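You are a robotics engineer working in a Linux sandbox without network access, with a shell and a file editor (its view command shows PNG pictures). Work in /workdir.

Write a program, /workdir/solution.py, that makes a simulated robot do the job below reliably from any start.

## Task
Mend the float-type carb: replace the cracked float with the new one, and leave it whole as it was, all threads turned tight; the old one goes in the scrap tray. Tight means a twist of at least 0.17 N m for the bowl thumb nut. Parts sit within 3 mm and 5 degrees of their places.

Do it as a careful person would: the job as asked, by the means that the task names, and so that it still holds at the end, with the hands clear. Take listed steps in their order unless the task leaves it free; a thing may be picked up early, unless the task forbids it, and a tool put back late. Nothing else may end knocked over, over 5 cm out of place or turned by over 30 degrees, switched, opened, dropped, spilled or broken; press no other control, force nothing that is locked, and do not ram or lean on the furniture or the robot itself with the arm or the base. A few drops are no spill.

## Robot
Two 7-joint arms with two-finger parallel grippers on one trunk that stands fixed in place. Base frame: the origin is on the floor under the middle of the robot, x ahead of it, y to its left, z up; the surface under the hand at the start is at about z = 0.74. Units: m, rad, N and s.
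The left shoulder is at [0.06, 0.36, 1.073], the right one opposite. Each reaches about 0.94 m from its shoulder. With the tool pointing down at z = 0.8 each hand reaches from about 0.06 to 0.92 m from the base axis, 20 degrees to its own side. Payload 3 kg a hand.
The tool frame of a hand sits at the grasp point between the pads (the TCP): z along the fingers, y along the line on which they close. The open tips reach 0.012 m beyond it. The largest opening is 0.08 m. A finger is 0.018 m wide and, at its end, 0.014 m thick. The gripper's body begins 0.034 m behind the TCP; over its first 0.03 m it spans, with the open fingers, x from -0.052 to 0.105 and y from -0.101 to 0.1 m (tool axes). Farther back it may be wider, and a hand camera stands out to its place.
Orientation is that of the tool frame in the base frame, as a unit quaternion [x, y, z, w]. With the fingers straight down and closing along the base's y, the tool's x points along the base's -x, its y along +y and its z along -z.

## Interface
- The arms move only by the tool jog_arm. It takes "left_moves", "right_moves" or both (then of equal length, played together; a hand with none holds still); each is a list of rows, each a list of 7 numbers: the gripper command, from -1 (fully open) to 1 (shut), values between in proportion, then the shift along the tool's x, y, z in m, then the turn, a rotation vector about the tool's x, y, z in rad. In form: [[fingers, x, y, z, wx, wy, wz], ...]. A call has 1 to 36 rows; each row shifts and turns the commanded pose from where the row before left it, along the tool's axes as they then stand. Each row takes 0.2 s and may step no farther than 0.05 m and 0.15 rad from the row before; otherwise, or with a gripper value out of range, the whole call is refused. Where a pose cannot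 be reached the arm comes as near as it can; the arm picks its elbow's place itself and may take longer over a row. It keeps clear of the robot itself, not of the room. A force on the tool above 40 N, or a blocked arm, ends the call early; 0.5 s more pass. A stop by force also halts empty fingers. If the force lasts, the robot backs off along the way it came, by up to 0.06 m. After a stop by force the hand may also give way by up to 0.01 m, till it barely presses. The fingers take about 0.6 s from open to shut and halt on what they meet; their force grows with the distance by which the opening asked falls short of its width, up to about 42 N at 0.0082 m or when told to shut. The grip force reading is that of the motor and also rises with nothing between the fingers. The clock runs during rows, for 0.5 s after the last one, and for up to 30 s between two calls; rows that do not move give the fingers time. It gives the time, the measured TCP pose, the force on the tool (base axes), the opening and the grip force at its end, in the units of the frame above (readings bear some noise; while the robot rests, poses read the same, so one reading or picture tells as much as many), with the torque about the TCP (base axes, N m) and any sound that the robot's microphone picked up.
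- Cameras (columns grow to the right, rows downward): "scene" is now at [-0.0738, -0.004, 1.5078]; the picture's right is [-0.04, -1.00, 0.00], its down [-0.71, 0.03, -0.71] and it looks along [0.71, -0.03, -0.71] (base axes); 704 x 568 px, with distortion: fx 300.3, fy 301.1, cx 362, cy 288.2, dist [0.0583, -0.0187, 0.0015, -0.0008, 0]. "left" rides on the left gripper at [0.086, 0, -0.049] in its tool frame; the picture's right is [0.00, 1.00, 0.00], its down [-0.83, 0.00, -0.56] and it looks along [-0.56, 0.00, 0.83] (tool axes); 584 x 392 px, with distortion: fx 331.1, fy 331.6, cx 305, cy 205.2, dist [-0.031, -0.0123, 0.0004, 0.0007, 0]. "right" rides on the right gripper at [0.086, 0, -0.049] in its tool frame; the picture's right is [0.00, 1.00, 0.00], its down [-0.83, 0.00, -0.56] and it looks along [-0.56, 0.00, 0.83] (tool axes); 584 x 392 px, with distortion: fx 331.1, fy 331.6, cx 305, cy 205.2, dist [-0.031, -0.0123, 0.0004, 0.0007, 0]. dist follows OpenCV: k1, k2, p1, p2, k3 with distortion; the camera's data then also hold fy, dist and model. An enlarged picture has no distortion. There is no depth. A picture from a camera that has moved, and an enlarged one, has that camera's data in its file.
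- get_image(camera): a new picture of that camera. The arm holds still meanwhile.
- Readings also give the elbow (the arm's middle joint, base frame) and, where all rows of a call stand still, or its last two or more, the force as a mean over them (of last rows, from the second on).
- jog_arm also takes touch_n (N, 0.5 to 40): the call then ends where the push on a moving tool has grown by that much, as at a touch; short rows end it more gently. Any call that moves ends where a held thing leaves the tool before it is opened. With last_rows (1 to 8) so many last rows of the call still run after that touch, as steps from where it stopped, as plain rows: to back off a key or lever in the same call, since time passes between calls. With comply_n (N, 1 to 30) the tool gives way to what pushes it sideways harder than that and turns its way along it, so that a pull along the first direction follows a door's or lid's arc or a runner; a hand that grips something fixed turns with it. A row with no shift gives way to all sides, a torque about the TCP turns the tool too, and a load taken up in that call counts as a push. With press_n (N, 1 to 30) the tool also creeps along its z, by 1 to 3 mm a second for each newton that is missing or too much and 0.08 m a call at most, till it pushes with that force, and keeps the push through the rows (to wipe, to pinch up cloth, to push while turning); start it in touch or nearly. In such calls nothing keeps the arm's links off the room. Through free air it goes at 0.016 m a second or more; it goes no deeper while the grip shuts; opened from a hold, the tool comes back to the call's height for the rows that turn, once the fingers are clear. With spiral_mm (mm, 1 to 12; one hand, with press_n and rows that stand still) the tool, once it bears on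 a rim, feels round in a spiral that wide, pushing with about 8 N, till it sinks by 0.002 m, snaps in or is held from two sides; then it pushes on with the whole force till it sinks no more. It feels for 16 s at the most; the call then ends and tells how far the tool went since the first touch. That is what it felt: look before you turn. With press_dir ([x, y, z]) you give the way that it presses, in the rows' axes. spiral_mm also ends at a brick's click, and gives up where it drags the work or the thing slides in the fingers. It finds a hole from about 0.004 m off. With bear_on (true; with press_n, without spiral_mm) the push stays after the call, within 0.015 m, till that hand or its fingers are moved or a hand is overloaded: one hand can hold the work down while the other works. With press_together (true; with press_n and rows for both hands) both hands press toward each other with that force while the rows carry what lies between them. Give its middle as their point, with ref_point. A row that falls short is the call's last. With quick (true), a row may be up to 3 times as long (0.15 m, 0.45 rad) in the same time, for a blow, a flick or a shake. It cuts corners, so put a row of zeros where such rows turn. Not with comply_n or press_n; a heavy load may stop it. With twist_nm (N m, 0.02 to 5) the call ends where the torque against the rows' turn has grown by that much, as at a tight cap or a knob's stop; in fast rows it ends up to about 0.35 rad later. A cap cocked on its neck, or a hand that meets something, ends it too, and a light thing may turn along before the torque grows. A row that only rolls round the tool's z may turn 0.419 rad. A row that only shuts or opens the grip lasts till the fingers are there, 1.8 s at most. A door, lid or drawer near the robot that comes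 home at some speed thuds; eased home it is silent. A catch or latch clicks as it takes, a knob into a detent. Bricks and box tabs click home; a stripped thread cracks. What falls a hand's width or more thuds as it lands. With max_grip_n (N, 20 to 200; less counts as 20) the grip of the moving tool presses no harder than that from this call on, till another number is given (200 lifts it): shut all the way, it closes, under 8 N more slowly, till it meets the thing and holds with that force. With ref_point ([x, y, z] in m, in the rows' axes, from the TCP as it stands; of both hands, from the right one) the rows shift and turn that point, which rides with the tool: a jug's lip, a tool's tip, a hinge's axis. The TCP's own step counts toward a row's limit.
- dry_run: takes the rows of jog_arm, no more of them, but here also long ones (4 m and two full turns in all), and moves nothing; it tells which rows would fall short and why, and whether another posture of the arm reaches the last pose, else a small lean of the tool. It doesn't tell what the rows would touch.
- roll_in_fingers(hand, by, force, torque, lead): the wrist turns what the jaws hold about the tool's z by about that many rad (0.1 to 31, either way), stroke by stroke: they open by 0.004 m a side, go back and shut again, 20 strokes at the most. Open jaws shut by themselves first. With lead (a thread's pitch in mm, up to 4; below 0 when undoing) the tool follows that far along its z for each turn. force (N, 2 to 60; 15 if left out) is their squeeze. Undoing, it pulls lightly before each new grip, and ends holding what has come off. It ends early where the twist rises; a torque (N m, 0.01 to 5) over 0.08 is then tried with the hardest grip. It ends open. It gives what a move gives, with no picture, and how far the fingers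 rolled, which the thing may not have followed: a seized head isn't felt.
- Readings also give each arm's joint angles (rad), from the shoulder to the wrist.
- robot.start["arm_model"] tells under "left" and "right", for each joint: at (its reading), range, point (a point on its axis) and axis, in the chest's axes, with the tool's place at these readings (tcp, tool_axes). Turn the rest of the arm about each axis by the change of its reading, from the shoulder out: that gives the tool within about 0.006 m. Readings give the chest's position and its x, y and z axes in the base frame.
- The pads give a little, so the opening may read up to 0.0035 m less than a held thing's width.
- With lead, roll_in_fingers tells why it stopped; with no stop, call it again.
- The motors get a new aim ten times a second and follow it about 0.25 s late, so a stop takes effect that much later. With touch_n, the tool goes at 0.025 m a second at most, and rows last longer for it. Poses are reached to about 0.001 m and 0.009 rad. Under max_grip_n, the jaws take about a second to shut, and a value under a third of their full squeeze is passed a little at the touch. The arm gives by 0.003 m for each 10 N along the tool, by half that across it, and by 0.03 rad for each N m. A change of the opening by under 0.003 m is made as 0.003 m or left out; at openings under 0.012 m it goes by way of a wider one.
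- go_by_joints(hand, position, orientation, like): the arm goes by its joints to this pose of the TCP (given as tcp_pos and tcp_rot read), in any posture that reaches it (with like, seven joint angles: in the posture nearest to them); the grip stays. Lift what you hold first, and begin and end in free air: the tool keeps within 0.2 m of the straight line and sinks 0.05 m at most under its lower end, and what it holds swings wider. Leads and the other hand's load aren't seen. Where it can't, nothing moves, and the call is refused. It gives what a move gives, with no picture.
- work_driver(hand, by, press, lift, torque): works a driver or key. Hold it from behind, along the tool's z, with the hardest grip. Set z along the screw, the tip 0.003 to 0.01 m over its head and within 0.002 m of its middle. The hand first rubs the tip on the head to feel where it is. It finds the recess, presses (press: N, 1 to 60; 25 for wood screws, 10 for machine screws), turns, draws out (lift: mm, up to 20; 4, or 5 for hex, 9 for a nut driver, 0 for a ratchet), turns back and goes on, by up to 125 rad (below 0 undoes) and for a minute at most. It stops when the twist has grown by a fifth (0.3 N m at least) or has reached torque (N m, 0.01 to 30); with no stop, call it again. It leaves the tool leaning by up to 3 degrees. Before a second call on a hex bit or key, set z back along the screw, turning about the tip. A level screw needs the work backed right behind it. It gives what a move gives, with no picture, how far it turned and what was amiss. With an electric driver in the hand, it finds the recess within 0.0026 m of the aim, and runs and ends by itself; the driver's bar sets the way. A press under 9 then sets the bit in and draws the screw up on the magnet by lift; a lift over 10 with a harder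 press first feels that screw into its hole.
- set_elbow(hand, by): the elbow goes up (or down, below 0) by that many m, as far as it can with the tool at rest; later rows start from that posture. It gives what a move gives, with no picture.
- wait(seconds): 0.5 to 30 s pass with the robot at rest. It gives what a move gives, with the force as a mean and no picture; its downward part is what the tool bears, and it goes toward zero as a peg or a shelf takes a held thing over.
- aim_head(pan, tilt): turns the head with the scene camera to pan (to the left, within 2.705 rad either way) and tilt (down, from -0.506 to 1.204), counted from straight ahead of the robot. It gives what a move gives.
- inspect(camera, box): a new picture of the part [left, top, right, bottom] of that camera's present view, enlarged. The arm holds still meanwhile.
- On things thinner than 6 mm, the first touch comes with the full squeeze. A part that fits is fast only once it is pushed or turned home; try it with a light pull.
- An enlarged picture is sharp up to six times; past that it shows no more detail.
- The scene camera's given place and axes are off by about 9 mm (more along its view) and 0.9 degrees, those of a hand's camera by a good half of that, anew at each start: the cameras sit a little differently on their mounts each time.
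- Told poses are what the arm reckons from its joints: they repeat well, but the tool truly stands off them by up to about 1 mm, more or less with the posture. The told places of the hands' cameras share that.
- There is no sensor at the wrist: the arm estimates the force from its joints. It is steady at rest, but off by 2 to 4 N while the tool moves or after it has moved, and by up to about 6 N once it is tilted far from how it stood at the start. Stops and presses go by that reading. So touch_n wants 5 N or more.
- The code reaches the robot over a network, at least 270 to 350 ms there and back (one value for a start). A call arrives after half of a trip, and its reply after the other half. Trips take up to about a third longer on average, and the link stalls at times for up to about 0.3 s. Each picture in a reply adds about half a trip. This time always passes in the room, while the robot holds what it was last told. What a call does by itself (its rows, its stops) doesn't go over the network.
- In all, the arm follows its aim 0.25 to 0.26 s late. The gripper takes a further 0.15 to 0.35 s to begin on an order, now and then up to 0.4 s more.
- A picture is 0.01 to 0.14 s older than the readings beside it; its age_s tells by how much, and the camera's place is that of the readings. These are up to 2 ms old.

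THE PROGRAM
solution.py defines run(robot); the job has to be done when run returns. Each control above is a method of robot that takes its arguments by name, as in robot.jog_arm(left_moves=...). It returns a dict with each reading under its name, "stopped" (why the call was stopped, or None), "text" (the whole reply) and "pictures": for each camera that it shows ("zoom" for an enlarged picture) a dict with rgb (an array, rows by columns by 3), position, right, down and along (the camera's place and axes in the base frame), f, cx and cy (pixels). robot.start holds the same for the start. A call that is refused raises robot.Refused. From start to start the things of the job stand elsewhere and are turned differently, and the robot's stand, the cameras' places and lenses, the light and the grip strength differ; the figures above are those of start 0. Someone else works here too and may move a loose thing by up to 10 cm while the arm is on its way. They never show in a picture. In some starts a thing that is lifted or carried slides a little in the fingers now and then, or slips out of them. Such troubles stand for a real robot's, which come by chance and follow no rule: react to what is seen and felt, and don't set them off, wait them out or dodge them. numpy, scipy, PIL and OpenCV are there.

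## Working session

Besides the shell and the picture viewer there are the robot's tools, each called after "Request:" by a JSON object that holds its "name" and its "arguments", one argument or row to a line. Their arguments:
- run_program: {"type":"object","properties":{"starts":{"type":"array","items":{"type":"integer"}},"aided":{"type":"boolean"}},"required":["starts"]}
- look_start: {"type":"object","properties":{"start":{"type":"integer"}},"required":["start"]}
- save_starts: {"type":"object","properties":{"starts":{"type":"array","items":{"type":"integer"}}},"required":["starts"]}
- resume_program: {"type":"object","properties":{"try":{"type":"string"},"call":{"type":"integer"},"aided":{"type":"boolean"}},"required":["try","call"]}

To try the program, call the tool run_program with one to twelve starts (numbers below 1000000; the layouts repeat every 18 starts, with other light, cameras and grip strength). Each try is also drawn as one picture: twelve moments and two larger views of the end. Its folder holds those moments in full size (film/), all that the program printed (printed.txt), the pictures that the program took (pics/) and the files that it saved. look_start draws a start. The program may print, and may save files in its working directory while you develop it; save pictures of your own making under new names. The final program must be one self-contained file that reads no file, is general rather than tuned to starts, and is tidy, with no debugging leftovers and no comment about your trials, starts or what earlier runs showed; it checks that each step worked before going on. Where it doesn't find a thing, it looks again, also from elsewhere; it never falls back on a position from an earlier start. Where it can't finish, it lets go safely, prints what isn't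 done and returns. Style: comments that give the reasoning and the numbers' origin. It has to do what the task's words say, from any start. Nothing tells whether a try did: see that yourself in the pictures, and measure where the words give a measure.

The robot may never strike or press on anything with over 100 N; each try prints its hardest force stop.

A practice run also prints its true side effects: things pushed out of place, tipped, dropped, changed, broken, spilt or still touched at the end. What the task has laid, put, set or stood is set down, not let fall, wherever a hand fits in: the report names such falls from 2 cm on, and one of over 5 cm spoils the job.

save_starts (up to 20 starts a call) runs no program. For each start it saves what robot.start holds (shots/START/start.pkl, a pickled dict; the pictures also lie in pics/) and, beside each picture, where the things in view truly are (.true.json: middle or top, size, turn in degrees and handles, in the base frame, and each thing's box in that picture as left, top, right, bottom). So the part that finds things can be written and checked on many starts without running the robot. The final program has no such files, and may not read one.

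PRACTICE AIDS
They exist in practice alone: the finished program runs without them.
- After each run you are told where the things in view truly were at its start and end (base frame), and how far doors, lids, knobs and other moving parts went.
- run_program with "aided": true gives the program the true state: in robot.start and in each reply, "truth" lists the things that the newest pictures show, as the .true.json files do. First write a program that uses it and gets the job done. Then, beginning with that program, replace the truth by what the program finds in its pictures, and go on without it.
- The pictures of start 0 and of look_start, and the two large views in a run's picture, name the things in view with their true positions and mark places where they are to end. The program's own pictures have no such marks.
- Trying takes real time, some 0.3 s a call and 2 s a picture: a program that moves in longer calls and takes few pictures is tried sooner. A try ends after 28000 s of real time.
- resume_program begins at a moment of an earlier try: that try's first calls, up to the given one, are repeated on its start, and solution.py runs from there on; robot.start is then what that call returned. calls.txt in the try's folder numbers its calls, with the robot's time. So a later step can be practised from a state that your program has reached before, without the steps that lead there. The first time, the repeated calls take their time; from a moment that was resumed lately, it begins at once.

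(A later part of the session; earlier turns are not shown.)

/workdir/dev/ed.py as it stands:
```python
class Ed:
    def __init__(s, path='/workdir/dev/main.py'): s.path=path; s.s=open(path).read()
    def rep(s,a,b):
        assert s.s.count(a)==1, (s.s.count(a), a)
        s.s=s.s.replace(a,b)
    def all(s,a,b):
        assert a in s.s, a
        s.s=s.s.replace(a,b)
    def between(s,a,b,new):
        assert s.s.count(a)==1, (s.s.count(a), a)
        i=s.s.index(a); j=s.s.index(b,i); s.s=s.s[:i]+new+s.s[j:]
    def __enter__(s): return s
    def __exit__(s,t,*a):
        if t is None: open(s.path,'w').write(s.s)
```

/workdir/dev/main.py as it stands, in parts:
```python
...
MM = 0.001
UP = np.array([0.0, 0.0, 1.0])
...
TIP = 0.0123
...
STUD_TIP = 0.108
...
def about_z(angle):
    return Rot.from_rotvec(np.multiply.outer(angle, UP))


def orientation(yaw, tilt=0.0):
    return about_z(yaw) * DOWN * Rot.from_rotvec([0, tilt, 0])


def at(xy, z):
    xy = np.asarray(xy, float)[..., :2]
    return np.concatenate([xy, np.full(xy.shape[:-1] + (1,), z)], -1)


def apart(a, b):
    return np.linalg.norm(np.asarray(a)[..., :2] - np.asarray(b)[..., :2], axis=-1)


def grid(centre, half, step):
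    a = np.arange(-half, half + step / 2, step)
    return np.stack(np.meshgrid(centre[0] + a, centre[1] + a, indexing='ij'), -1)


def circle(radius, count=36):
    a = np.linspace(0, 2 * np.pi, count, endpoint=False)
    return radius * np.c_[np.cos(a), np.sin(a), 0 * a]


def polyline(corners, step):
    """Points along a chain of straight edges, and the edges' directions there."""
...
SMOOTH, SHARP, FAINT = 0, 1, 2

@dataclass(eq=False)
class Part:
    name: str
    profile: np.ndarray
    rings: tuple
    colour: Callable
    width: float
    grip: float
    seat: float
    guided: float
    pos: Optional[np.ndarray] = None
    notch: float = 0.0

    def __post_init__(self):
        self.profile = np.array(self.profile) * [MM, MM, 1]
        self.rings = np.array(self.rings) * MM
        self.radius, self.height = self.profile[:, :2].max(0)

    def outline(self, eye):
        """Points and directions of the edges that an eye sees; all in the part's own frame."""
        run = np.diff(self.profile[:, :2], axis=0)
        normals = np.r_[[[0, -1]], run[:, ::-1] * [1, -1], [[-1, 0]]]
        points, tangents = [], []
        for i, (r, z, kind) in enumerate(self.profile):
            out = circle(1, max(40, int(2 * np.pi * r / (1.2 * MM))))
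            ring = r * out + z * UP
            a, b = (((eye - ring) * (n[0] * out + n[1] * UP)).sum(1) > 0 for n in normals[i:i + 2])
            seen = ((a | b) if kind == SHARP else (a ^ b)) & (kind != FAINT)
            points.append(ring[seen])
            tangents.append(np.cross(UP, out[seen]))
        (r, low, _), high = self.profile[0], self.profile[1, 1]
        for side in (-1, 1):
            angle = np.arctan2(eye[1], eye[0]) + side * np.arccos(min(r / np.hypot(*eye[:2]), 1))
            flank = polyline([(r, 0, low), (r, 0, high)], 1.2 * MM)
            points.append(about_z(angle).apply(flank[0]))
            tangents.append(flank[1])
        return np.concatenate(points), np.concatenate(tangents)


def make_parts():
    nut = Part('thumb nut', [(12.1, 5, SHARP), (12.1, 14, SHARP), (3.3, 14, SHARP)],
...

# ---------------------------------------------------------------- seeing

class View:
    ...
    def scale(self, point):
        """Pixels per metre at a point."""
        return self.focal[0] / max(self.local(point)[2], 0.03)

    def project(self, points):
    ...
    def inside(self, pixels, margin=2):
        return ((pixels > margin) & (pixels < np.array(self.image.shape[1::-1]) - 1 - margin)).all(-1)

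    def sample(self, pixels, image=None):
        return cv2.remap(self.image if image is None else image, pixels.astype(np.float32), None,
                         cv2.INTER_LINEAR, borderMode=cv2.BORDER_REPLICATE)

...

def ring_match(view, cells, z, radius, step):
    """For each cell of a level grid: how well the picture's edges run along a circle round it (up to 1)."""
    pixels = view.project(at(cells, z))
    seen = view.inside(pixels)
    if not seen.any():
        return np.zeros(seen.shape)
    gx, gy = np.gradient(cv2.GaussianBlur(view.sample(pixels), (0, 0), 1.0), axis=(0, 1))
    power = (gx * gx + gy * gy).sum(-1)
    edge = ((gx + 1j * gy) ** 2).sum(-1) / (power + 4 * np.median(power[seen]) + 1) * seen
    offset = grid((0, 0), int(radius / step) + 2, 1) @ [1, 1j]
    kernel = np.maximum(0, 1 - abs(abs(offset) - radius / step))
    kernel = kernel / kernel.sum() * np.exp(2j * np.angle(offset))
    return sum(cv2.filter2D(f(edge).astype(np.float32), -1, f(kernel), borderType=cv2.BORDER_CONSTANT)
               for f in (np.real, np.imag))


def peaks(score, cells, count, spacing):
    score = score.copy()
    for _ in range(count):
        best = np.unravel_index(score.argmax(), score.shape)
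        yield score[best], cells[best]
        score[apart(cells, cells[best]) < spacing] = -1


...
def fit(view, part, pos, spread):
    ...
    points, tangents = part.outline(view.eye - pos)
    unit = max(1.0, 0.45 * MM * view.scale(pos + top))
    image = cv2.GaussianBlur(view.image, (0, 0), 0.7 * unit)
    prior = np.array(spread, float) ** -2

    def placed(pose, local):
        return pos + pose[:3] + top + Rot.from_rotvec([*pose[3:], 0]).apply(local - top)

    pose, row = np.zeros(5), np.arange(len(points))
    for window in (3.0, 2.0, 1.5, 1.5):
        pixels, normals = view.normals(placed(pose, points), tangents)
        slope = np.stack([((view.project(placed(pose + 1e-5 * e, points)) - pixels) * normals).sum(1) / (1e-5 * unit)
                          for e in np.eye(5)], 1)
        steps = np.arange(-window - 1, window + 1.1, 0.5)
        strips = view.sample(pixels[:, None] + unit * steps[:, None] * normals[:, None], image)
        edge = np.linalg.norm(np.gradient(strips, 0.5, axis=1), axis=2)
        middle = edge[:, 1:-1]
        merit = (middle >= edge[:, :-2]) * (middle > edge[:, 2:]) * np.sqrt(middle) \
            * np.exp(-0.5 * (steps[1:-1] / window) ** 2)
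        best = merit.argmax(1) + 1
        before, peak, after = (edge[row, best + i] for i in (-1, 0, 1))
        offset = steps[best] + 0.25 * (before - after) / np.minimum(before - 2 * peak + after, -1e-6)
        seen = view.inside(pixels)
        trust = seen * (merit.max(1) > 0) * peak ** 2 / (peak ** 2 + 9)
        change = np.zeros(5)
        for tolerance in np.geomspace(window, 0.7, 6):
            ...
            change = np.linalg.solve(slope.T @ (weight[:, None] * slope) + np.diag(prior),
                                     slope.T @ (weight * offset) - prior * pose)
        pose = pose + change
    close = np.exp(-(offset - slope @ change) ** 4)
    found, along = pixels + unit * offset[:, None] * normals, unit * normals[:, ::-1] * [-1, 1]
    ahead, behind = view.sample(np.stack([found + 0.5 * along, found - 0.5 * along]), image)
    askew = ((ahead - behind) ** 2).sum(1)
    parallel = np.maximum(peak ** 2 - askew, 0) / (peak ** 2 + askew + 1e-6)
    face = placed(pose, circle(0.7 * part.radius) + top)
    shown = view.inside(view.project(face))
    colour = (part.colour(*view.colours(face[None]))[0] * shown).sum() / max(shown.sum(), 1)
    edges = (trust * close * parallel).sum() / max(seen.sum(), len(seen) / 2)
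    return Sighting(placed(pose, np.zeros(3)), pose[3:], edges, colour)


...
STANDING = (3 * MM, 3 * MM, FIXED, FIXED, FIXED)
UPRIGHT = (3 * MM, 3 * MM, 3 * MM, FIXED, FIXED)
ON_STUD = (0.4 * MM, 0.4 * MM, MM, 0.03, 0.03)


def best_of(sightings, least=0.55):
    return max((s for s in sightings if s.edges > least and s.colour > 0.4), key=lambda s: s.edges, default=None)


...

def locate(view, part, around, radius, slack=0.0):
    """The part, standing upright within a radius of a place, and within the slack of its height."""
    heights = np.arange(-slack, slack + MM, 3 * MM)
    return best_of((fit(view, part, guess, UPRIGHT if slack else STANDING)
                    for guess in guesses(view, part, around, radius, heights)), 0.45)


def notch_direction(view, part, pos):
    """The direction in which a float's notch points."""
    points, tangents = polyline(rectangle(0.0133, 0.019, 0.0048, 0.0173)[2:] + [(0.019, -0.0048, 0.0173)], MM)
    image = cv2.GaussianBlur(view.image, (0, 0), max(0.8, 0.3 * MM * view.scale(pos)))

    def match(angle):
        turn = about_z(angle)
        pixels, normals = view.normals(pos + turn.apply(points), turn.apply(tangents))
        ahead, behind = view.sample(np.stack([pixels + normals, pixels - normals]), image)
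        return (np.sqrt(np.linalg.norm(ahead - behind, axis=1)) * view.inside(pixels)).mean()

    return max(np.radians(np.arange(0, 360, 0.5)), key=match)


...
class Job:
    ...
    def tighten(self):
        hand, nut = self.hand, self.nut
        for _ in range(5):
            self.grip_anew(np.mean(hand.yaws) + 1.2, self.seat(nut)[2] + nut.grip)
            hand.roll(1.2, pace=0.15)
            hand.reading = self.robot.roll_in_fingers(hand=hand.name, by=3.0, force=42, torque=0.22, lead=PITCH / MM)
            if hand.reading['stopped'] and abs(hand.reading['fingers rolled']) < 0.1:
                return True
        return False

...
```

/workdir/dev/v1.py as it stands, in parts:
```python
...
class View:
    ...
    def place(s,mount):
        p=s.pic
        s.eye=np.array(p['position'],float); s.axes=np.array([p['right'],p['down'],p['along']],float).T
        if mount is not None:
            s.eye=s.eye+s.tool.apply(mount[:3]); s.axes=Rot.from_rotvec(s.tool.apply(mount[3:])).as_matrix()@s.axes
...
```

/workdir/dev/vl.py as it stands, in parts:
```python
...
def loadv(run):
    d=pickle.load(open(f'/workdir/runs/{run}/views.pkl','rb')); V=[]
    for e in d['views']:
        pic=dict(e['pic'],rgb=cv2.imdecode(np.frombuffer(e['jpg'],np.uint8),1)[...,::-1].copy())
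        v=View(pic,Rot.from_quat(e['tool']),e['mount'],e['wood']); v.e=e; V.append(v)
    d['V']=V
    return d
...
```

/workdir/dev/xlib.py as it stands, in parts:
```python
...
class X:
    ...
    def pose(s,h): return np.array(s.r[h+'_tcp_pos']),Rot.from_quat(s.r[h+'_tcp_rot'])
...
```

View /workdir/pics/s.png

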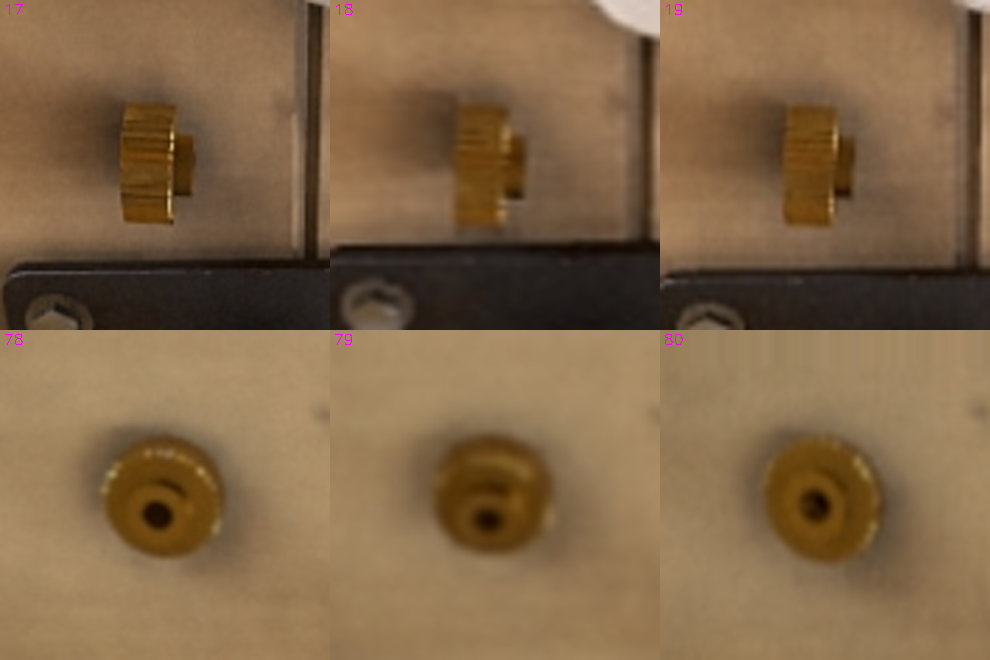

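```bash
cd /workdir/dev; cp main.py main_022.py; python - <<'EOF'
from ed import Ed
with Ed() as e:
    e.rep("abs(hand.reading['fingers rolled']) < 0.1","abs(hand.reading['fingers rolled']) < 0.6")
    e.rep('''def orientation(yaw''','''def leaning(direction, angle):
    """The turn that leans the vertical by an angle toward a direction."""
    return Rot.from_rotvec(angle * np.array([-np.sin(direction), np.cos(direction), 0]))


def frame_of(axis):
    return leaning(np.arctan2(axis[1], axis[0]), np.arccos(np.clip(axis[2], -1, 1)))


def orientation(yaw''')
    e.between('''@dataclass(eq=False)
class Part:''','# ---------------------------------------------------------------- seeing','''@dataclass(eq=False)
class Part:
    name: str
    profile: np.ndarray
    rings: tuple
    colour: Callable
    reversible: bool
    width: float
    grip: float
    seat: float
    guided: float
    pos: Optional[np.ndarray] = None
    axis: Optional[np.ndarray] = None
    notch: float = 0.0

    def __post_init__(self):
        self.profile = np.array(self.profile) * [MM, MM, 1]
        self.rings = np.array(self.rings) * MM
        self.radius, self.height = self.profile[:, :2].max(0)
        self.band = self.profile[self.profile[:, 0] == self.radius, 1]
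        self.waist = self.band.mean()

    @property
    def upright(self):
        return self.axis is UP

    @property
    def middle(self):
        return self.pos + self.waist * self.axis

    def depth(self, axis):
        """How far the part reaches below its middle when its axis points that way."""
        r, z, _ = self.profile.T
        return (r * np.hypot(*axis[:2]) - (z - self.waist) * axis[2]).max()

    def outline(self, eye):
        """Points and directions of the edges that an eye sees; all in the part's own frame."""
        run = np.diff(self.profile[:, :2], axis=0)
        normals = np.r_[[[0, 0]], run[:, ::-1] * [1, -1], [[0, 0]]]
        edges = []
        for i, (r, z, kind) in enumerate(self.profile):
            out = circle(1, max(40, int(2 * np.pi * r / (1.2 * MM))))
            ring = r * out + z * UP
            a, b = (((eye - ring) * (n[0] * out + n[1] * UP)).sum(1) > 0 for n in normals[i:i + 2])
            seen = ((a | b) if kind == SHARP else (a ^ b)) & (kind != FAINT)
            edges.append((ring[seen], np.cross(UP, out[seen])))
        for (r, low, _), (out, up) in zip(self.profile, run):
            if out == 0 and up > 3 * MM:
                flank, along = polyline([(r, 0, low), (r, 0, low + up)], 1.2 * MM)
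                aside = np.arccos(min(r / (np.hypot(*eye[:2]) + 1e-9), 1))
                edges += [(about_z(np.arctan2(eye[1], eye[0]) + a).apply(flank), along) for a in (-aside, aside)]
        points, tangents = map(np.concatenate, zip(*edges))
        rays = eye - points
        share = (np.linspace(*(self.band + [0.5 * MM, -0.5 * MM]), 5)[:, None] - points[:, 2]) / (rays[:, 2] + 1e-9)
        hidden = ((share > 0) & (apart(points + share[..., None] * rays, [0, 0]) < self.radius - 0.5 * MM)).any(0)
        return points[~hidden], tangents[~hidden]


def make_parts():
    nut = Part('thumb nut', [(3.3, 0, SHARP), (6.3, 0, SHARP), (6.3, 5, FAINT), (12.1, 5, SHARP), (12.1, 14, SHARP),
                             (3.3, 14, SHARP)],
               ((12.1, 14), (3.3, 14)), is_shiny_brass, False, 0.0232, 0.0135, 0.100, STUD_TIP)
    washer = Part('fibre washer', [(3.3, 0, SHARP), (9.8, 0, SHARP), (9.8, 4, SHARP), (3.3, 4, SHARP)],
                  ((9.8, 4), (3.3, 4)), is_red, True, 0.0187, TIP, 0.0965, STUD_TIP)
    bowl = Part('float bowl', [(24.5, 0, SHARP), (26.7, 0, SHARP), (26.7, 32.1, SMOOTH), (26.2, 33.8, SMOOTH),
                               (25, 35, SMOOTH), (23.3, 35.5, SMOOTH), (6, 35.5, FAINT), (6, 38, FAINT),
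                               (3.7, 38, SHARP)],
                ((26.4, 33), (3.7, 38)), is_shiny_brass, False, 0.0529, 0.030, 0.058, STUD_TIP - 0.035)
    old, new = (Part(name, [(7, 1.7, SHARP), (8.7, 0, FAINT), (18.3, 0, SMOOTH), (20, 1.7, SMOOTH), (20, 17.3, SMOOTH),
                            (18.3, 19, SMOOTH), (8.7, 19, FAINT), (7, 17.3, SHARP)],
                     ((19.5, 18), (7, 17.3)), colour, True, 0.0387, 0.020, 0.062, 0.095)
                for name, colour in (('cracked float', is_brown), ('new float', is_white)))
    return nut, washer, bowl, old, new


''')
    e.between('def ring_match(','def peaks(','''def edge_field(image, blur, seen=True):
    """The picture's edges as complex numbers: length up to 1, angle twice that of the edge's normal."""
    first, second = np.gradient(cv2.GaussianBlur(image, (0, 0), blur), axis=(0, 1))
    power = (first ** 2 + second ** 2).sum(-1)
    return ((first + 1j * second) ** 2).sum(-1) / (power + 4 * np.median(power[seen]) + 1) * seen


def ring_match(view, cells, z, radius, step):
    """For each cell of a level grid: how well the picture's edges run along a circle round it (up to 1)."""
    pixels = view.project(at(cells, z))
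    seen = view.inside(pixels)
    if not seen.any():
        return np.zeros(seen.shape)
    edge = edge_field(view.sample(pixels), 1.0, seen)
    offset = grid((0, 0), int(radius / step) + 2, 1) @ [1, 1j]
    kernel = np.maximum(0, 1 - abs(abs(offset) - radius / step))
    kernel = kernel / kernel.sum() * np.exp(2j * np.angle(offset))
    return sum(cv2.filter2D(f(edge).astype(np.float32), -1, f(kernel), borderType=cv2.BORDER_CONSTANT)
               for f in (np.real, np.imag))


''')
    e.between('''@dataclass
class Sighting:''','''    pose, row = np.zeros(5)''','''@dataclass
class Sighting:
    pos: np.ndarray
    axis: np.ndarray
    edges: float
    colour: float


def fit(view, part, pos, spread, axis=UP):
    """Draws the part's outline onto the picture's edges."""
    frame, waist = frame_of(axis), part.waist * UP
    points, tangents = part.outline(frame.inv().apply(view.eye - pos))
    tangents, middle = frame.apply(tangents), pos + part.waist * axis
    unit = max(1.0, 0.45 * MM * view.scale(middle))
    image = cv2.GaussianBlur(view.image, (0, 0), 0.7 * unit)
    prior = np.array(spread, float) ** -2

    def placed(pose, local):
        return middle + pose[:3] + (frame * Rot.from_rotvec([*pose[3:], 0])).apply(local - waist)

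''')
    e.rep('''        middle = edge[:, 1:-1]
        merit = (middle >= edge[:, :-2]) * (middle > edge[:, 2:]) * np.sqrt(middle) \\''','''        inner = edge[:, 1:-1]
        merit = (inner >= edge[:, :-2]) * (inner > edge[:, 2:]) * np.sqrt(inner) \\''')
    e.rep("face = placed(pose, circle(0.7 * part.radius) + top)","face = placed(pose, circle(0.7 * part.radius) + waist + 0.8 * axis[2] * (part.band[1] * UP - waist))")
    e.rep("    return Sighting(placed(pose, np.zeros(3)), pose[3:], edges, colour)","""    foot = placed(pose, np.zeros(3))
    return Sighting(foot, placed(pose, UP) - foot, edges, colour)""")
    e.rep("ON_STUD = (0.4 * MM, 0.4 * MM, MM, 0.03, 0.03)\n","""ON_STUD = (0.4 * MM, 0.4 * MM, MM, 0.03, 0.03)
LOOSE = (3 * MM, 3 * MM, 2 * MM, 0.1, 0.1)
AXES = [leaning(direction, np.radians(degrees)).apply(UP)
        for degrees, count in ((0, 1), (18, 6), (40, 12), (65, 18), (90, 24), (115, 18), (140, 12), (162, 6), (180, 1))
        for direction in np.linspace(0, 2 * np.pi, count, endpoint=False)]
""")
    e.between('def locate(','def notch_direction','''def locate(view, part, poses, radius, spread):
    """The part in one of these poses (foot and axis), shifted sideways by up to a radius."""
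    field = edge_field(view.image, max(0.7, 0.6 * MM * view.scale(poses[0][0])))
    field = np.dstack([field.real, field.imag]).astype(np.float32)
    shifts = at(grid((0, 0), radius, MM), 0).reshape(-1, 3)
    found = []
    for pos, axis in poses:
        frame, middle = frame_of(axis), pos + part.waist * axis
        points, tangents = part.outline(frame.inv().apply(view.eye - pos))
        pixels, normals = view.normals(pos + frame.apply(points), frame.apply(tangents))
        doubled = (normals @ [1j, 1]) ** 2
        samples = view.sample(pixels + (view.project(middle + shifts) - view.project(middle))[:, None], field)
        score = (samples[..., 0] @ doubled.real + samples[..., 1] @ doubled.imag) / len(pixels)
        found += [(value, pos + shift, axis) for value, shift in peaks(score, shifts, 3, 0.003)]
    sightings = [fit(view, part, pos, spread, axis) for _, pos, axis in sorted(found, key=lambda f: -f[0])[:10]]
    if spread is LOOSE:
        sightings = [fit(view, part, s.pos, spread, s.axis) for s in sightings]
    return best_of(sightings, 0.45)


def resting_poses(part, place):
    """The poses in which a part may lie with its lowest point at a place."""
    return [(place + part.depth(axis) * UP - part.waist * axis, axis)
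            for axis in AXES if axis[2] > -0.1 or not part.reversible]


''')
EOF
cat > t24.py <<'EOF'
# new locate against the results of the old one, on saved views
import sys,glob,time
from vl import *
parts={p.name:p for p in make_parts()}
rows=[]
for r in sorted(glob.glob('/workdir/runs/022*/views.pkl')):
    run=r.split('/')[-2]; d=loadv(run)
    for i,v in enumerate(d['V']):
        for u in v.e['uses']:
            if u[0]!='locate': continue
            name,around,radius=u[1][:3]; part=parts[name]; cal=radius>0.03; t0=time.time()
            poses=[(around+z*UP,UP) for z in (np.arange(-0.018,0.019,0.006) if cal else [0])]
            s=locate(v,part,poses,radius,UPRIGHT if cal else STANDING); o=u[2]
            if (s is None)!=(o is None): print(run,i,name,'cal' if cal else '','old',o and round(o['edges'],2),'new',s and round(s.edges,2)); continue
            if s is None: continue
            dp=np.linalg.norm(v.project(s.pos+part.height*UP)-v.project(o['pos']+part.height*UP))/v.scale(s.pos)*1e3
            rows.append((name+(' cal' if cal else ''),dp,s.edges-o['edges'],s.edges,s.colour,time.time()-t0))
            if dp>0.5: print(run,i,name,cal,'moved',round(dp,2),round(o['edges'],2),round(s.edges,2))
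for n in sorted({r[0] for r in rows}):
    a=np.array([r[1:] for r in rows if r[0]==n]); print(n,len(a),'dp',a[:,0].mean().round(2),a[:,0].max().round(2),'de',a[:,1].mean().round(3),a[:,1].min().round(2),'emin',a[:,2].min().round(2),'cmin',a[:,3].min().round(2),'t',a[:,4].mean().round(2))
EOF
python t24.py
```

```text
022_start16 38 float bowl  old None new 0.87
022_start21 4 thumb nut cal old None new 0.52
022_start21 85 thumb nut  old None new 0.53
022_start21 89 thumb nut  old None new 0.54
022_start21 93 thumb nut  old None new 0.55
cracked float 5 dp 0.01 0.02 de -0.001 -0.0 emin 0.69 cmin 0.84 t 0.04
cracked float cal 16 dp 0.01 0.04 de -0.004 -0.02 emin 0.72 cmin 0.68 t 0.22
fibre washer 33 dp 0.01 0.04 de -0.001 -0.02 emin 0.75 cmin 1.0 t 0.04
float bowl 25 dp 0.01 0.06 de -0.01 -0.05 emin 0.57 cmin 0.75 t 0.04
new float 68 dp 0.01 0.03 de -0.0 -0.01 emin 0.73 cmin 0.92 t 0.04
new float cal 8 dp 0.03 0.06 de -0.003 -0.01 emin 0.89 cmin 0.92 t 0.19
thumb nut 26 dp 0.01 0.03 de -0.005 -0.02 emin 0.63 cmin 1.0 t 0.04
thumb nut cal 103 dp 0.04 0.28 de -0.006 -0.05 emin 0.55 cmin 0.47 t 0.21
```

```bash
cd /workdir; ls; ls dev; wc -l dev/main.py dev/main_022.py; sed -n 1,420p dev/main.py
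```

```text
build.sh
dev
hl.sh
lg.sh
lib.sh
mont.py
pics
pr.sh
runs
shots
solution.py
start0
debug.py
dump.py
e1.py
e2.py
e3.py
e4.py
e5.py
e6.py
e7.py
e8.py
e9.py
ed.py
main.py
main_012.py
main_017.py
main_022.py
mounts.pkl
sm.py
t1.py
t10.py
t11.py
t12.py
t13.py
t14.py
t2.py
t20.py
t21.py
t22.py
t23.py
t24.py
t3.py
t4.py
t5.py
t6.py
t7.py
t8.py
t9.py
v1.py
vl.py
xlib.py
  1210 dev/main.py
  1150 dev/main_022.py
  2360 total
"""Replaces the cracked float of a float-type carb."""
from dataclasses import dataclass
from typing import Callable, Optional

import cv2
import numpy as np
from scipy.optimize import least_squares
from scipy.spatial.transform import Rotation as Rot

MM = 0.001
UP = np.array([0.0, 0.0, 1.0])
DOWN = Rot.from_quat([0, 1, 0, 0])

TIP = 0.0123
TRAVEL = 0.16
STUD_TIP = 0.108
THREAD_START = 0.1065
PITCH = 0.001
KEY_TOP = 0.078
PLATE = (-0.042, 0.046, 0.060, 0.006)
TRAY_SIDE, TRAY_RIM, TRAY_FLOOR = 0.098, 0.028, 0.004


class Stuck(Exception):
    """A step that cannot be finished."""


class Dropped(Exception):
    """The held part has left the fingers."""


def ramp(value, zero, one):
    return np.clip((value - zero) / (one - zero), 0, 1)


def wrap(angle):
    return (angle + np.pi) % (2 * np.pi) - np.pi


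def about_z(angle):
    return Rot.from_rotvec(np.multiply.outer(angle, UP))


def leaning(direction, angle):
    """The turn that leans the vertical by an angle toward a direction."""
    return Rot.from_rotvec(angle * np.array([-np.sin(direction), np.cos(direction), 0]))


def frame_of(axis):
    return leaning(np.arctan2(axis[1], axis[0]), np.arccos(np.clip(axis[2], -1, 1)))


def orientation(yaw, tilt=0.0):
    return about_z(yaw) * DOWN * Rot.from_rotvec([0, tilt, 0])


def at(xy, z):
    xy = np.asarray(xy, float)[..., :2]
    return np.concatenate([xy, np.full(xy.shape[:-1] + (1,), z)], -1)


def apart(a, b):
    return np.linalg.norm(np.asarray(a)[..., :2] - np.asarray(b)[..., :2], axis=-1)


def grid(centre, half, step):
    a = np.arange(-half, half + step / 2, step)
    return np.stack(np.meshgrid(centre[0] + a, centre[1] + a, indexing='ij'), -1)


def circle(radius, count=36):
    a = np.linspace(0, 2 * np.pi, count, endpoint=False)
    return radius * np.c_[np.cos(a), np.sin(a), 0 * a]


def polyline(corners, step):
    """Points along a chain of straight edges, and the edges' directions there."""
    points, tangents = [], []
    for a, b in zip(np.array(corners[:-1], float), np.array(corners[1:], float)):
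        length = np.linalg.norm(b - a)
        points.append(np.linspace(a, b, int(length / step) + 2))
        tangents.append(np.tile((b - a) / length, (len(points[-1]), 1)))
    return np.concatenate(points), np.concatenate(tangents)


def rectangle(x0, x1, half_y, z):
    return [(x0, -half_y, z), (x1, -half_y, z), (x1, half_y, z), (x0, half_y, z), (x0, -half_y, z)]


# ---------------------------------------------------------------- the parts

def is_white(light, red, yellow):
    return ramp(red + yellow, -0.08, -0.22) * ramp(red, 0.1, 0.0)


def is_red(light, red, yellow):
    return ramp(red, 0.25, 0.45) * ramp(yellow - red, 0.0, -0.3)


def is_brass(light, red, yellow):
    return ramp(yellow, 0.15, 0.35) * ramp(red, 0.6, 0.45)


def is_shiny_brass(light, red, yellow):
    return np.maximum(is_brass(light, red, yellow), ramp(light, 0.2, 0.4) * ramp(yellow - red, -0.05, 0.05))


def is_brown(light, red, yellow):
    return ramp(red, 0.0, 0.1) * ramp(red, 0.7, 0.5) * ramp(yellow, 0.8, 0.6)


SMOOTH, SHARP, FAINT = 0, 1, 2


@dataclass(eq=False)
class Part:
    name: str
    profile: np.ndarray
    rings: tuple
    colour: Callable
    reversible: bool
    width: float
    grip: float
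    seat: float
    guided: float
    pos: Optional[np.ndarray] = None
    axis: Optional[np.ndarray] = None
    notch: float = 0.0

    def __post_init__(self):
        self.profile = np.array(self.profile) * [MM, MM, 1]
        self.rings = np.array(self.rings) * MM
        self.radius, self.height = self.profile[:, :2].max(0)
        self.band = self.profile[self.profile[:, 0] == self.radius, 1]
        self.waist = self.band.mean()

    @property
    def upright(self):
        return self.axis is UP

    @property
    def middle(self):
        return self.pos + self.waist * self.axis

    def depth(self, axis):
        """How far the part reaches below its middle when its axis points that way."""
        r, z, _ = self.profile.T
        return (r * np.hypot(*axis[:2]) - (z - self.waist) * axis[2]).max()

    def outline(self, eye):
        """Points and directions of the edges that an eye sees; all in the part's own frame."""
        run = np.diff(self.profile[:, :2], axis=0)
        normals = np.r_[[[0, 0]], run[:, ::-1] * [1, -1], [[0, 0]]]
        edges = []
        for i, (r, z, kind) in enumerate(self.profile):
            out = circle(1, max(40, int(2 * np.pi * r / (1.2 * MM))))
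            ring = r * out + z * UP
            a, b = (((eye - ring) * (n[0] * out + n[1] * UP)).sum(1) > 0 for n in normals[i:i + 2])
            seen = ((a | b) if kind == SHARP else (a ^ b)) & (kind != FAINT)
            edges.append((ring[seen], np.cross(UP, out[seen])))
        for (r, low, _), (out, up) in zip(self.profile, run):
            if out == 0 and up > 3 * MM:
                flank, along = polyline([(r, 0, low), (r, 0, low + up)], 1.2 * MM)
                aside = np.arccos(min(r / (np.hypot(*eye[:2]) + 1e-9), 1))
                edges += [(about_z(np.arctan2(eye[1], eye[0]) + a).apply(flank), along) for a in (-aside, aside)]
        points, tangents = map(np.concatenate, zip(*edges))
        rays = eye - points
        share = (np.linspace(*(self.band + [0.5 * MM, -0.5 * MM]), 5)[:, None] - points[:, 2]) / (rays[:, 2] + 1e-9)
        hidden = ((share > 0) & (apart(points + share[..., None] * rays, [0, 0]) < self.radius - 0.5 * MM)).any(0)
        return points[~hidden], tangents[~hidden]


def make_parts():
    nut = Part('thumb nut', [(3.3, 0, SHARP), (6.3, 0, SHARP), (6.3, 5, FAINT), (12.1, 5, SHARP), (12.1, 14, SHARP),
                             (3.3, 14, SHARP)],
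               ((12.1, 14), (3.3, 14)), is_shiny_brass, False, 0.0232, 0.0135, 0.100, STUD_TIP)
    washer = Part('fibre washer', [(3.3, 0, SHARP), (9.8, 0, SHARP), (9.8, 4, SHARP), (3.3, 4, SHARP)],
                  ((9.8, 4), (3.3, 4)), is_red, True, 0.0187, TIP, 0.0965, STUD_TIP)
    bowl = Part('float bowl', [(24.5, 0, SHARP), (26.7, 0, SHARP), (26.7, 32.1, SMOOTH), (26.2, 33.8, SMOOTH),
                               (25, 35, SMOOTH), (23.3, 35.5, SMOOTH), (6, 35.5, FAINT), (6, 38, FAINT),
                               (3.7, 38, SHARP)],
                ((26.4, 33), (3.7, 38)), is_shiny_brass, False, 0.0529, 0.030, 0.058, STUD_TIP - 0.035)
    old, new = (Part(name, [(7, 1.7, SHARP), (8.7, 0, FAINT), (18.3, 0, SMOOTH), (20, 1.7, SMOOTH), (20, 17.3, SMOOTH),
                            (18.3, 19, SMOOTH), (8.7, 19, FAINT), (7, 17.3, SHARP)],
                     ((19.5, 18), (7, 17.3)), colour, True, 0.0387, 0.020, 0.062, 0.095)
                for name, colour in (('cracked float', is_brown), ('new float', is_white)))
    return nut, washer, bowl, old, new


# ---------------------------------------------------------------- seeing

class View:
    """A picture with the geometry of its camera."""

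    def __init__(self, picture, tool=Rot.identity(), mount=np.zeros(6), wood=None):
        self.picture, self.tool, self.wood = picture, tool, wood
        self.image = picture['rgb'].astype(np.float32)
        self.focal = np.array([picture['f'], picture.get('fy', picture['f'])])
        self.remount(mount)

    def remount(self, mount):
        """Corrects the told camera pose by a shift and a turn, both in the tool's axes."""
        told = np.array([self.picture[key] for key in ('right', 'down', 'along')]).T
        self.eye = self.picture['position'] + self.tool.apply(mount[:3])
        self.axes = Rot.from_rotvec(self.tool.apply(mount[3:])).as_matrix() @ told

    def local(self, points):
        return (points - self.eye) @ self.axes

    def scale(self, point):
        """Pixels per metre at a point."""
        return self.focal[0] / max(self.local(point)[2], 0.03)

    def project(self, points):
        local = self.local(points)
        x, y = (np.clip(local[..., i] / np.maximum(local[..., 2], MM), -1.6, 1.6) for i in (0, 1))
        k1, k2, p1, p2, k3 = self.picture.get('dist', [0] * 5)
        rr = x * x + y * y
        k = 1 + rr * (k1 + rr * (k2 + rr * k3))
        bent = np.stack([x * k + 2 * p1 * x * y + p2 * (rr + 2 * x * x),
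                         y * k + 2 * p2 * x * y + p1 * (rr + 2 * y * y)], -1)
        return bent * self.focal + [self.picture['cx'], self.picture['cy']]

    def inside(self, pixels, margin=2):
        return ((pixels > margin) & (pixels < np.array(self.image.shape[1::-1]) - 1 - margin)).all(-1)

    def sample(self, pixels, image=None):
        return cv2.remap(self.image if image is None else image, pixels.astype(np.float32), None,
                         cv2.INTER_LINEAR, borderMode=cv2.BORDER_REPLICATE)

    def normals(self, points, tangents):
        """The pixels of edge points, and the edges' normals in the picture."""
        pixels = self.project(points)
        along = self.project(points + 0.1 * MM * tangents) - pixels
        return pixels, along[:, ::-1] * [-1, 1] / (np.linalg.norm(along, axis=1, keepdims=True) + 1e-9)

    def learn_wood(self, around):
        pixels = self.project(at(grid(around, 0.25, 0.005), around[2]))
        self.wood = np.median(np.log(self.sample(pixels) + 8)[self.inside(pixels)], axis=0)

    def colours(self, points):
        """Lightness, redness and yellowness at a 2-D array of points, against those of the bench."""
        r, g, b = np.moveaxis(np.log(self.sample(self.project(points)) + 8) - self.wood, -1, 0)
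        return (r + g + b) / 3, r - g, g - b


def ring_mean(field, inner, outer, step):
    """The mean of a map over a ring round each of its cells."""
    reach = np.linalg.norm(grid((0, 0), int(outer / step) * step, step), axis=-1)
    kernel = (reach >= inner) & (reach <= outer)
    return cv2.filter2D(field.astype(np.float32), -1, kernel / kernel.sum(), borderType=cv2.BORDER_CONSTANT)


def edge_field(image, blur, seen=True):
    """The picture's edges as complex numbers: length up to 1, angle twice that of the edge's normal."""
    first, second = np.gradient(cv2.GaussianBlur(image, (0, 0), blur), axis=(0, 1))
    power = (first ** 2 + second ** 2).sum(-1)
    return ((first + 1j * second) ** 2).sum(-1) / (power + 4 * np.median(power[seen]) + 1) * seen


def ring_match(view, cells, z, radius, step):
    """For each cell of a level grid: how well the picture's edges run along a circle round it (up to 1)."""
    pixels = view.project(at(cells, z))
    seen = view.inside(pixels)
    if not seen.any():
        return np.zeros(seen.shape)
    edge = edge_field(view.sample(pixels), 1.0, seen)
    offset = grid((0, 0), int(radius / step) + 2, 1) @ [1, 1j]
    kernel = np.maximum(0, 1 - abs(abs(offset) - radius / step))
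    kernel = kernel / kernel.sum() * np.exp(2j * np.angle(offset))
    return sum(cv2.filter2D(f(edge).astype(np.float32), -1, f(kernel), borderType=cv2.BORDER_CONSTANT)
               for f in (np.real, np.imag))


def peaks(score, cells, count, spacing):
    score = score.copy()
    for _ in range(count):
        best = np.unravel_index(score.argmax(), score.shape)
        yield score[best], cells[best]
        score[apart(cells, cells[best]) < spacing] = -1


@dataclass
class Sighting:
    pos: np.ndarray
    axis: np.ndarray
    edges: float
    colour: float


def fit(view, part, pos, spread, axis=UP):
    """Draws the part's outline onto the picture's edges."""
    frame, waist = frame_of(axis), part.waist * UP
    points, tangents = part.outline(frame.inv().apply(view.eye - pos))
    tangents, middle = frame.apply(tangents), pos + part.waist * axis
    unit = max(1.0, 0.45 * MM * view.scale(middle))
    image = cv2.GaussianBlur(view.image, (0, 0), 0.7 * unit)
    prior = np.array(spread, float) ** -2

    def placed(pose, local):
        return middle + pose[:3] + (frame * Rot.from_rotvec([*pose[3:], 0])).apply(local - waist)

    pose, row = np.zeros(5), np.arange(len(points))
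    for window in (3.0, 2.0, 1.5, 1.5):
        pixels, normals = view.normals(placed(pose, points), tangents)
        slope = np.stack([((view.project(placed(pose + 1e-5 * e, points)) - pixels) * normals).sum(1) / (1e-5 * unit)
                          for e in np.eye(5)], 1)
        steps = np.arange(-window - 1, window + 1.1, 0.5)
        strips = view.sample(pixels[:, None] + unit * steps[:, None] * normals[:, None], image)
        edge = np.linalg.norm(np.gradient(strips, 0.5, axis=1), axis=2)
        inner = edge[:, 1:-1]
        merit = (inner >= edge[:, :-2]) * (inner > edge[:, 2:]) * np.sqrt(inner) \
            * np.exp(-0.5 * (steps[1:-1] / window) ** 2)
        best = merit.argmax(1) + 1
        before, peak, after = (edge[row, best + i] for i in (-1, 0, 1))
        offset = steps[best] + 0.25 * (before - after) / np.minimum(before - 2 * peak + after, -1e-6)
        seen = view.inside(pixels)
        trust = seen * (merit.max(1) > 0) * peak ** 2 / (peak ** 2 + 9)
        change = np.zeros(5)
        for tolerance in np.geomspace(window, 0.7, 6):
            weight = trust / (1 + ((offset - slope @ change) / tolerance) ** 2) ** 2 / 9
            change = np.linalg.solve(slope.T @ (weight[:, None] * slope) + np.diag(prior),
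                                     slope.T @ (weight * offset) - prior * pose)
        pose = pose + change
    close = np.exp(-(offset - slope @ change) ** 4)
    found, along = pixels + unit * offset[:, None] * normals, unit * normals[:, ::-1] * [-1, 1]
    ahead, behind = view.sample(np.stack([found + 0.5 * along, found - 0.5 * along]), image)
    askew = ((ahead - behind) ** 2).sum(1)
    parallel = np.maximum(peak ** 2 - askew, 0) / (peak ** 2 + askew + 1e-6)
    face = placed(pose, circle(0.7 * part.radius) + waist + 0.8 * axis[2] * (part.band[1] * UP - waist))
    shown = view.inside(view.project(face))
    colour = (part.colour(*view.colours(face[None]))[0] * shown).sum() / max(shown.sum(), 1)
    edges = (trust * close * parallel).sum() / max(seen.sum(), len(seen) / 2)
    foot = placed(pose, np.zeros(3))
    return Sighting(foot, placed(pose, UP) - foot, edges, colour)


FIXED = 1e-5
STANDING = (3 * MM, 3 * MM, FIXED, FIXED, FIXED)
UPRIGHT = (3 * MM, 3 * MM, 3 * MM, FIXED, FIXED)
ON_STUD = (0.4 * MM, 0.4 * MM, MM, 0.03, 0.03)
LOOSE = (3 * MM, 3 * MM, 2 * MM, 0.1, 0.1)
AXES = [leaning(direction, np.radians(degrees)).apply(UP)
        for degrees, count in ((0, 1), (18, 6), (40, 12), (65, 18), (90, 24), (115, 18), (140, 12), (162, 6), (180, 1))
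        for direction in np.linspace(0, 2 * np.pi, count, endpoint=False)]


def best_of(sightings, least=0.55):
    return max((s for s in sightings if s.edges > least and s.colour > 0.4), key=lambda s: s.edges, default=None)


def guesses(view, part, around, radius, heights=(0.0,), allowed=None):
    """The likeliest places for the foot of an upright part within a radius of a place."""
    step = 0.5 * MM if radius < 0.05 else MM
    cells = grid(around, radius + part.radius, step)
    mask = apart(cells, around) <= radius
    if allowed is not None:
        mask &= allowed(cells)
    found = []
    for z in around[2] + np.array(heights):
        score = np.mean([ring_match(view, cells, z + height, r, step) for r, height in part.rings], 0) * mask
        found += [(value, at(xy, z)) for value, xy in peaks(score, cells, 8, 0.005) if value > 0.25]
    return [pos for _, pos in sorted(found, key=lambda guess: -guess[0])[:8]]


def locate(view, part, poses, radius, spread):
    """The part in one of these poses (foot and axis), shifted sideways by up to a radius."""
    field = edge_field(view.image, max(0.7, 0.6 * MM * view.scale(poses[0][0])))
    field = np.dstack([field.real, field.imag]).astype(np.float32)
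    shifts = at(grid((0, 0), radius, MM), 0).reshape(-1, 3)
    found = []
    for pos, axis in poses:
        frame, middle = frame_of(axis), pos + part.waist * axis
        points, tangents = part.outline(frame.inv().apply(view.eye - pos))
        pixels, normals = view.normals(pos + frame.apply(points), frame.apply(tangents))
        doubled = (normals @ [1j, 1]) ** 2
        samples = view.sample(pixels + (view.project(middle + shifts) - view.project(middle))[:, None], field)
        score = (samples[..., 0] @ doubled.real + samples[..., 1] @ doubled.imag) / len(pixels)
        found += [(value, pos + shift, axis) for value, shift in peaks(score, shifts, 3, 0.003)]
    sightings = [fit(view, part, pos, spread, axis) for _, pos, axis in sorted(found, key=lambda f: -f[0])[:10]]
    if spread is LOOSE:
        sightings = [fit(view, part, s.pos, spread, s.axis) for s in sightings]
    return best_of(sightings, 0.45)


def resting_poses(part, place):
    """The poses in which a part may lie with its lowest point at a place."""
    return [(place + part.depth(axis) * UP - part.waist * axis, axis)
            for axis in AXES if axis[2] > -0.1 or not part.reversible]


def notch_direction(view, part, pos):
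    """The direction in which a float's notch points."""
    points, tangents = polyline(rectangle(0.0133, 0.019, 0.0048, 0.0173)[2:] + [(0.019, -0.0048, 0.0173)], MM)
    image = cv2.GaussianBlur(view.image, (0, 0), max(0.8, 0.3 * MM * view.scale(pos)))

    def match(angle):
        turn = about_z(angle)
        pixels, normals = view.normals(pos + turn.apply(points), turn.apply(tangents))
        ahead, behind = view.sample(np.stack([pixels + normals, pixels - normals]), image)
        return (np.sqrt(np.linalg.norm(ahead - behind, axis=1)) * view.inside(pixels)).mean()

    return max(np.radians(np.arange(0, 360, 0.5)), key=match)


def plate_direction(view, carb):
    """The direction of the carb's front: the turn at which the black plate's borders run straight."""
    corners, offsets = rectangle(*PLATE), np.arange(-6, 6.1, 0.5)[:, None, None] * MM

    def match(angle):
        score = 0.0
        for border in zip(corners, corners[1:]):
            points, tangents = (about_z(angle).apply(a) for a in polyline(border, 2 * MM))
            light = view.colours(carb + points + offsets * np.cross(tangents, UP))[0]
            score += np.clip(light[2:] - light[:-2], 0, 0.6).mean(1).max()
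        return score

    return max(np.radians(np.arange(90, 270, 0.5)), key=match)
```

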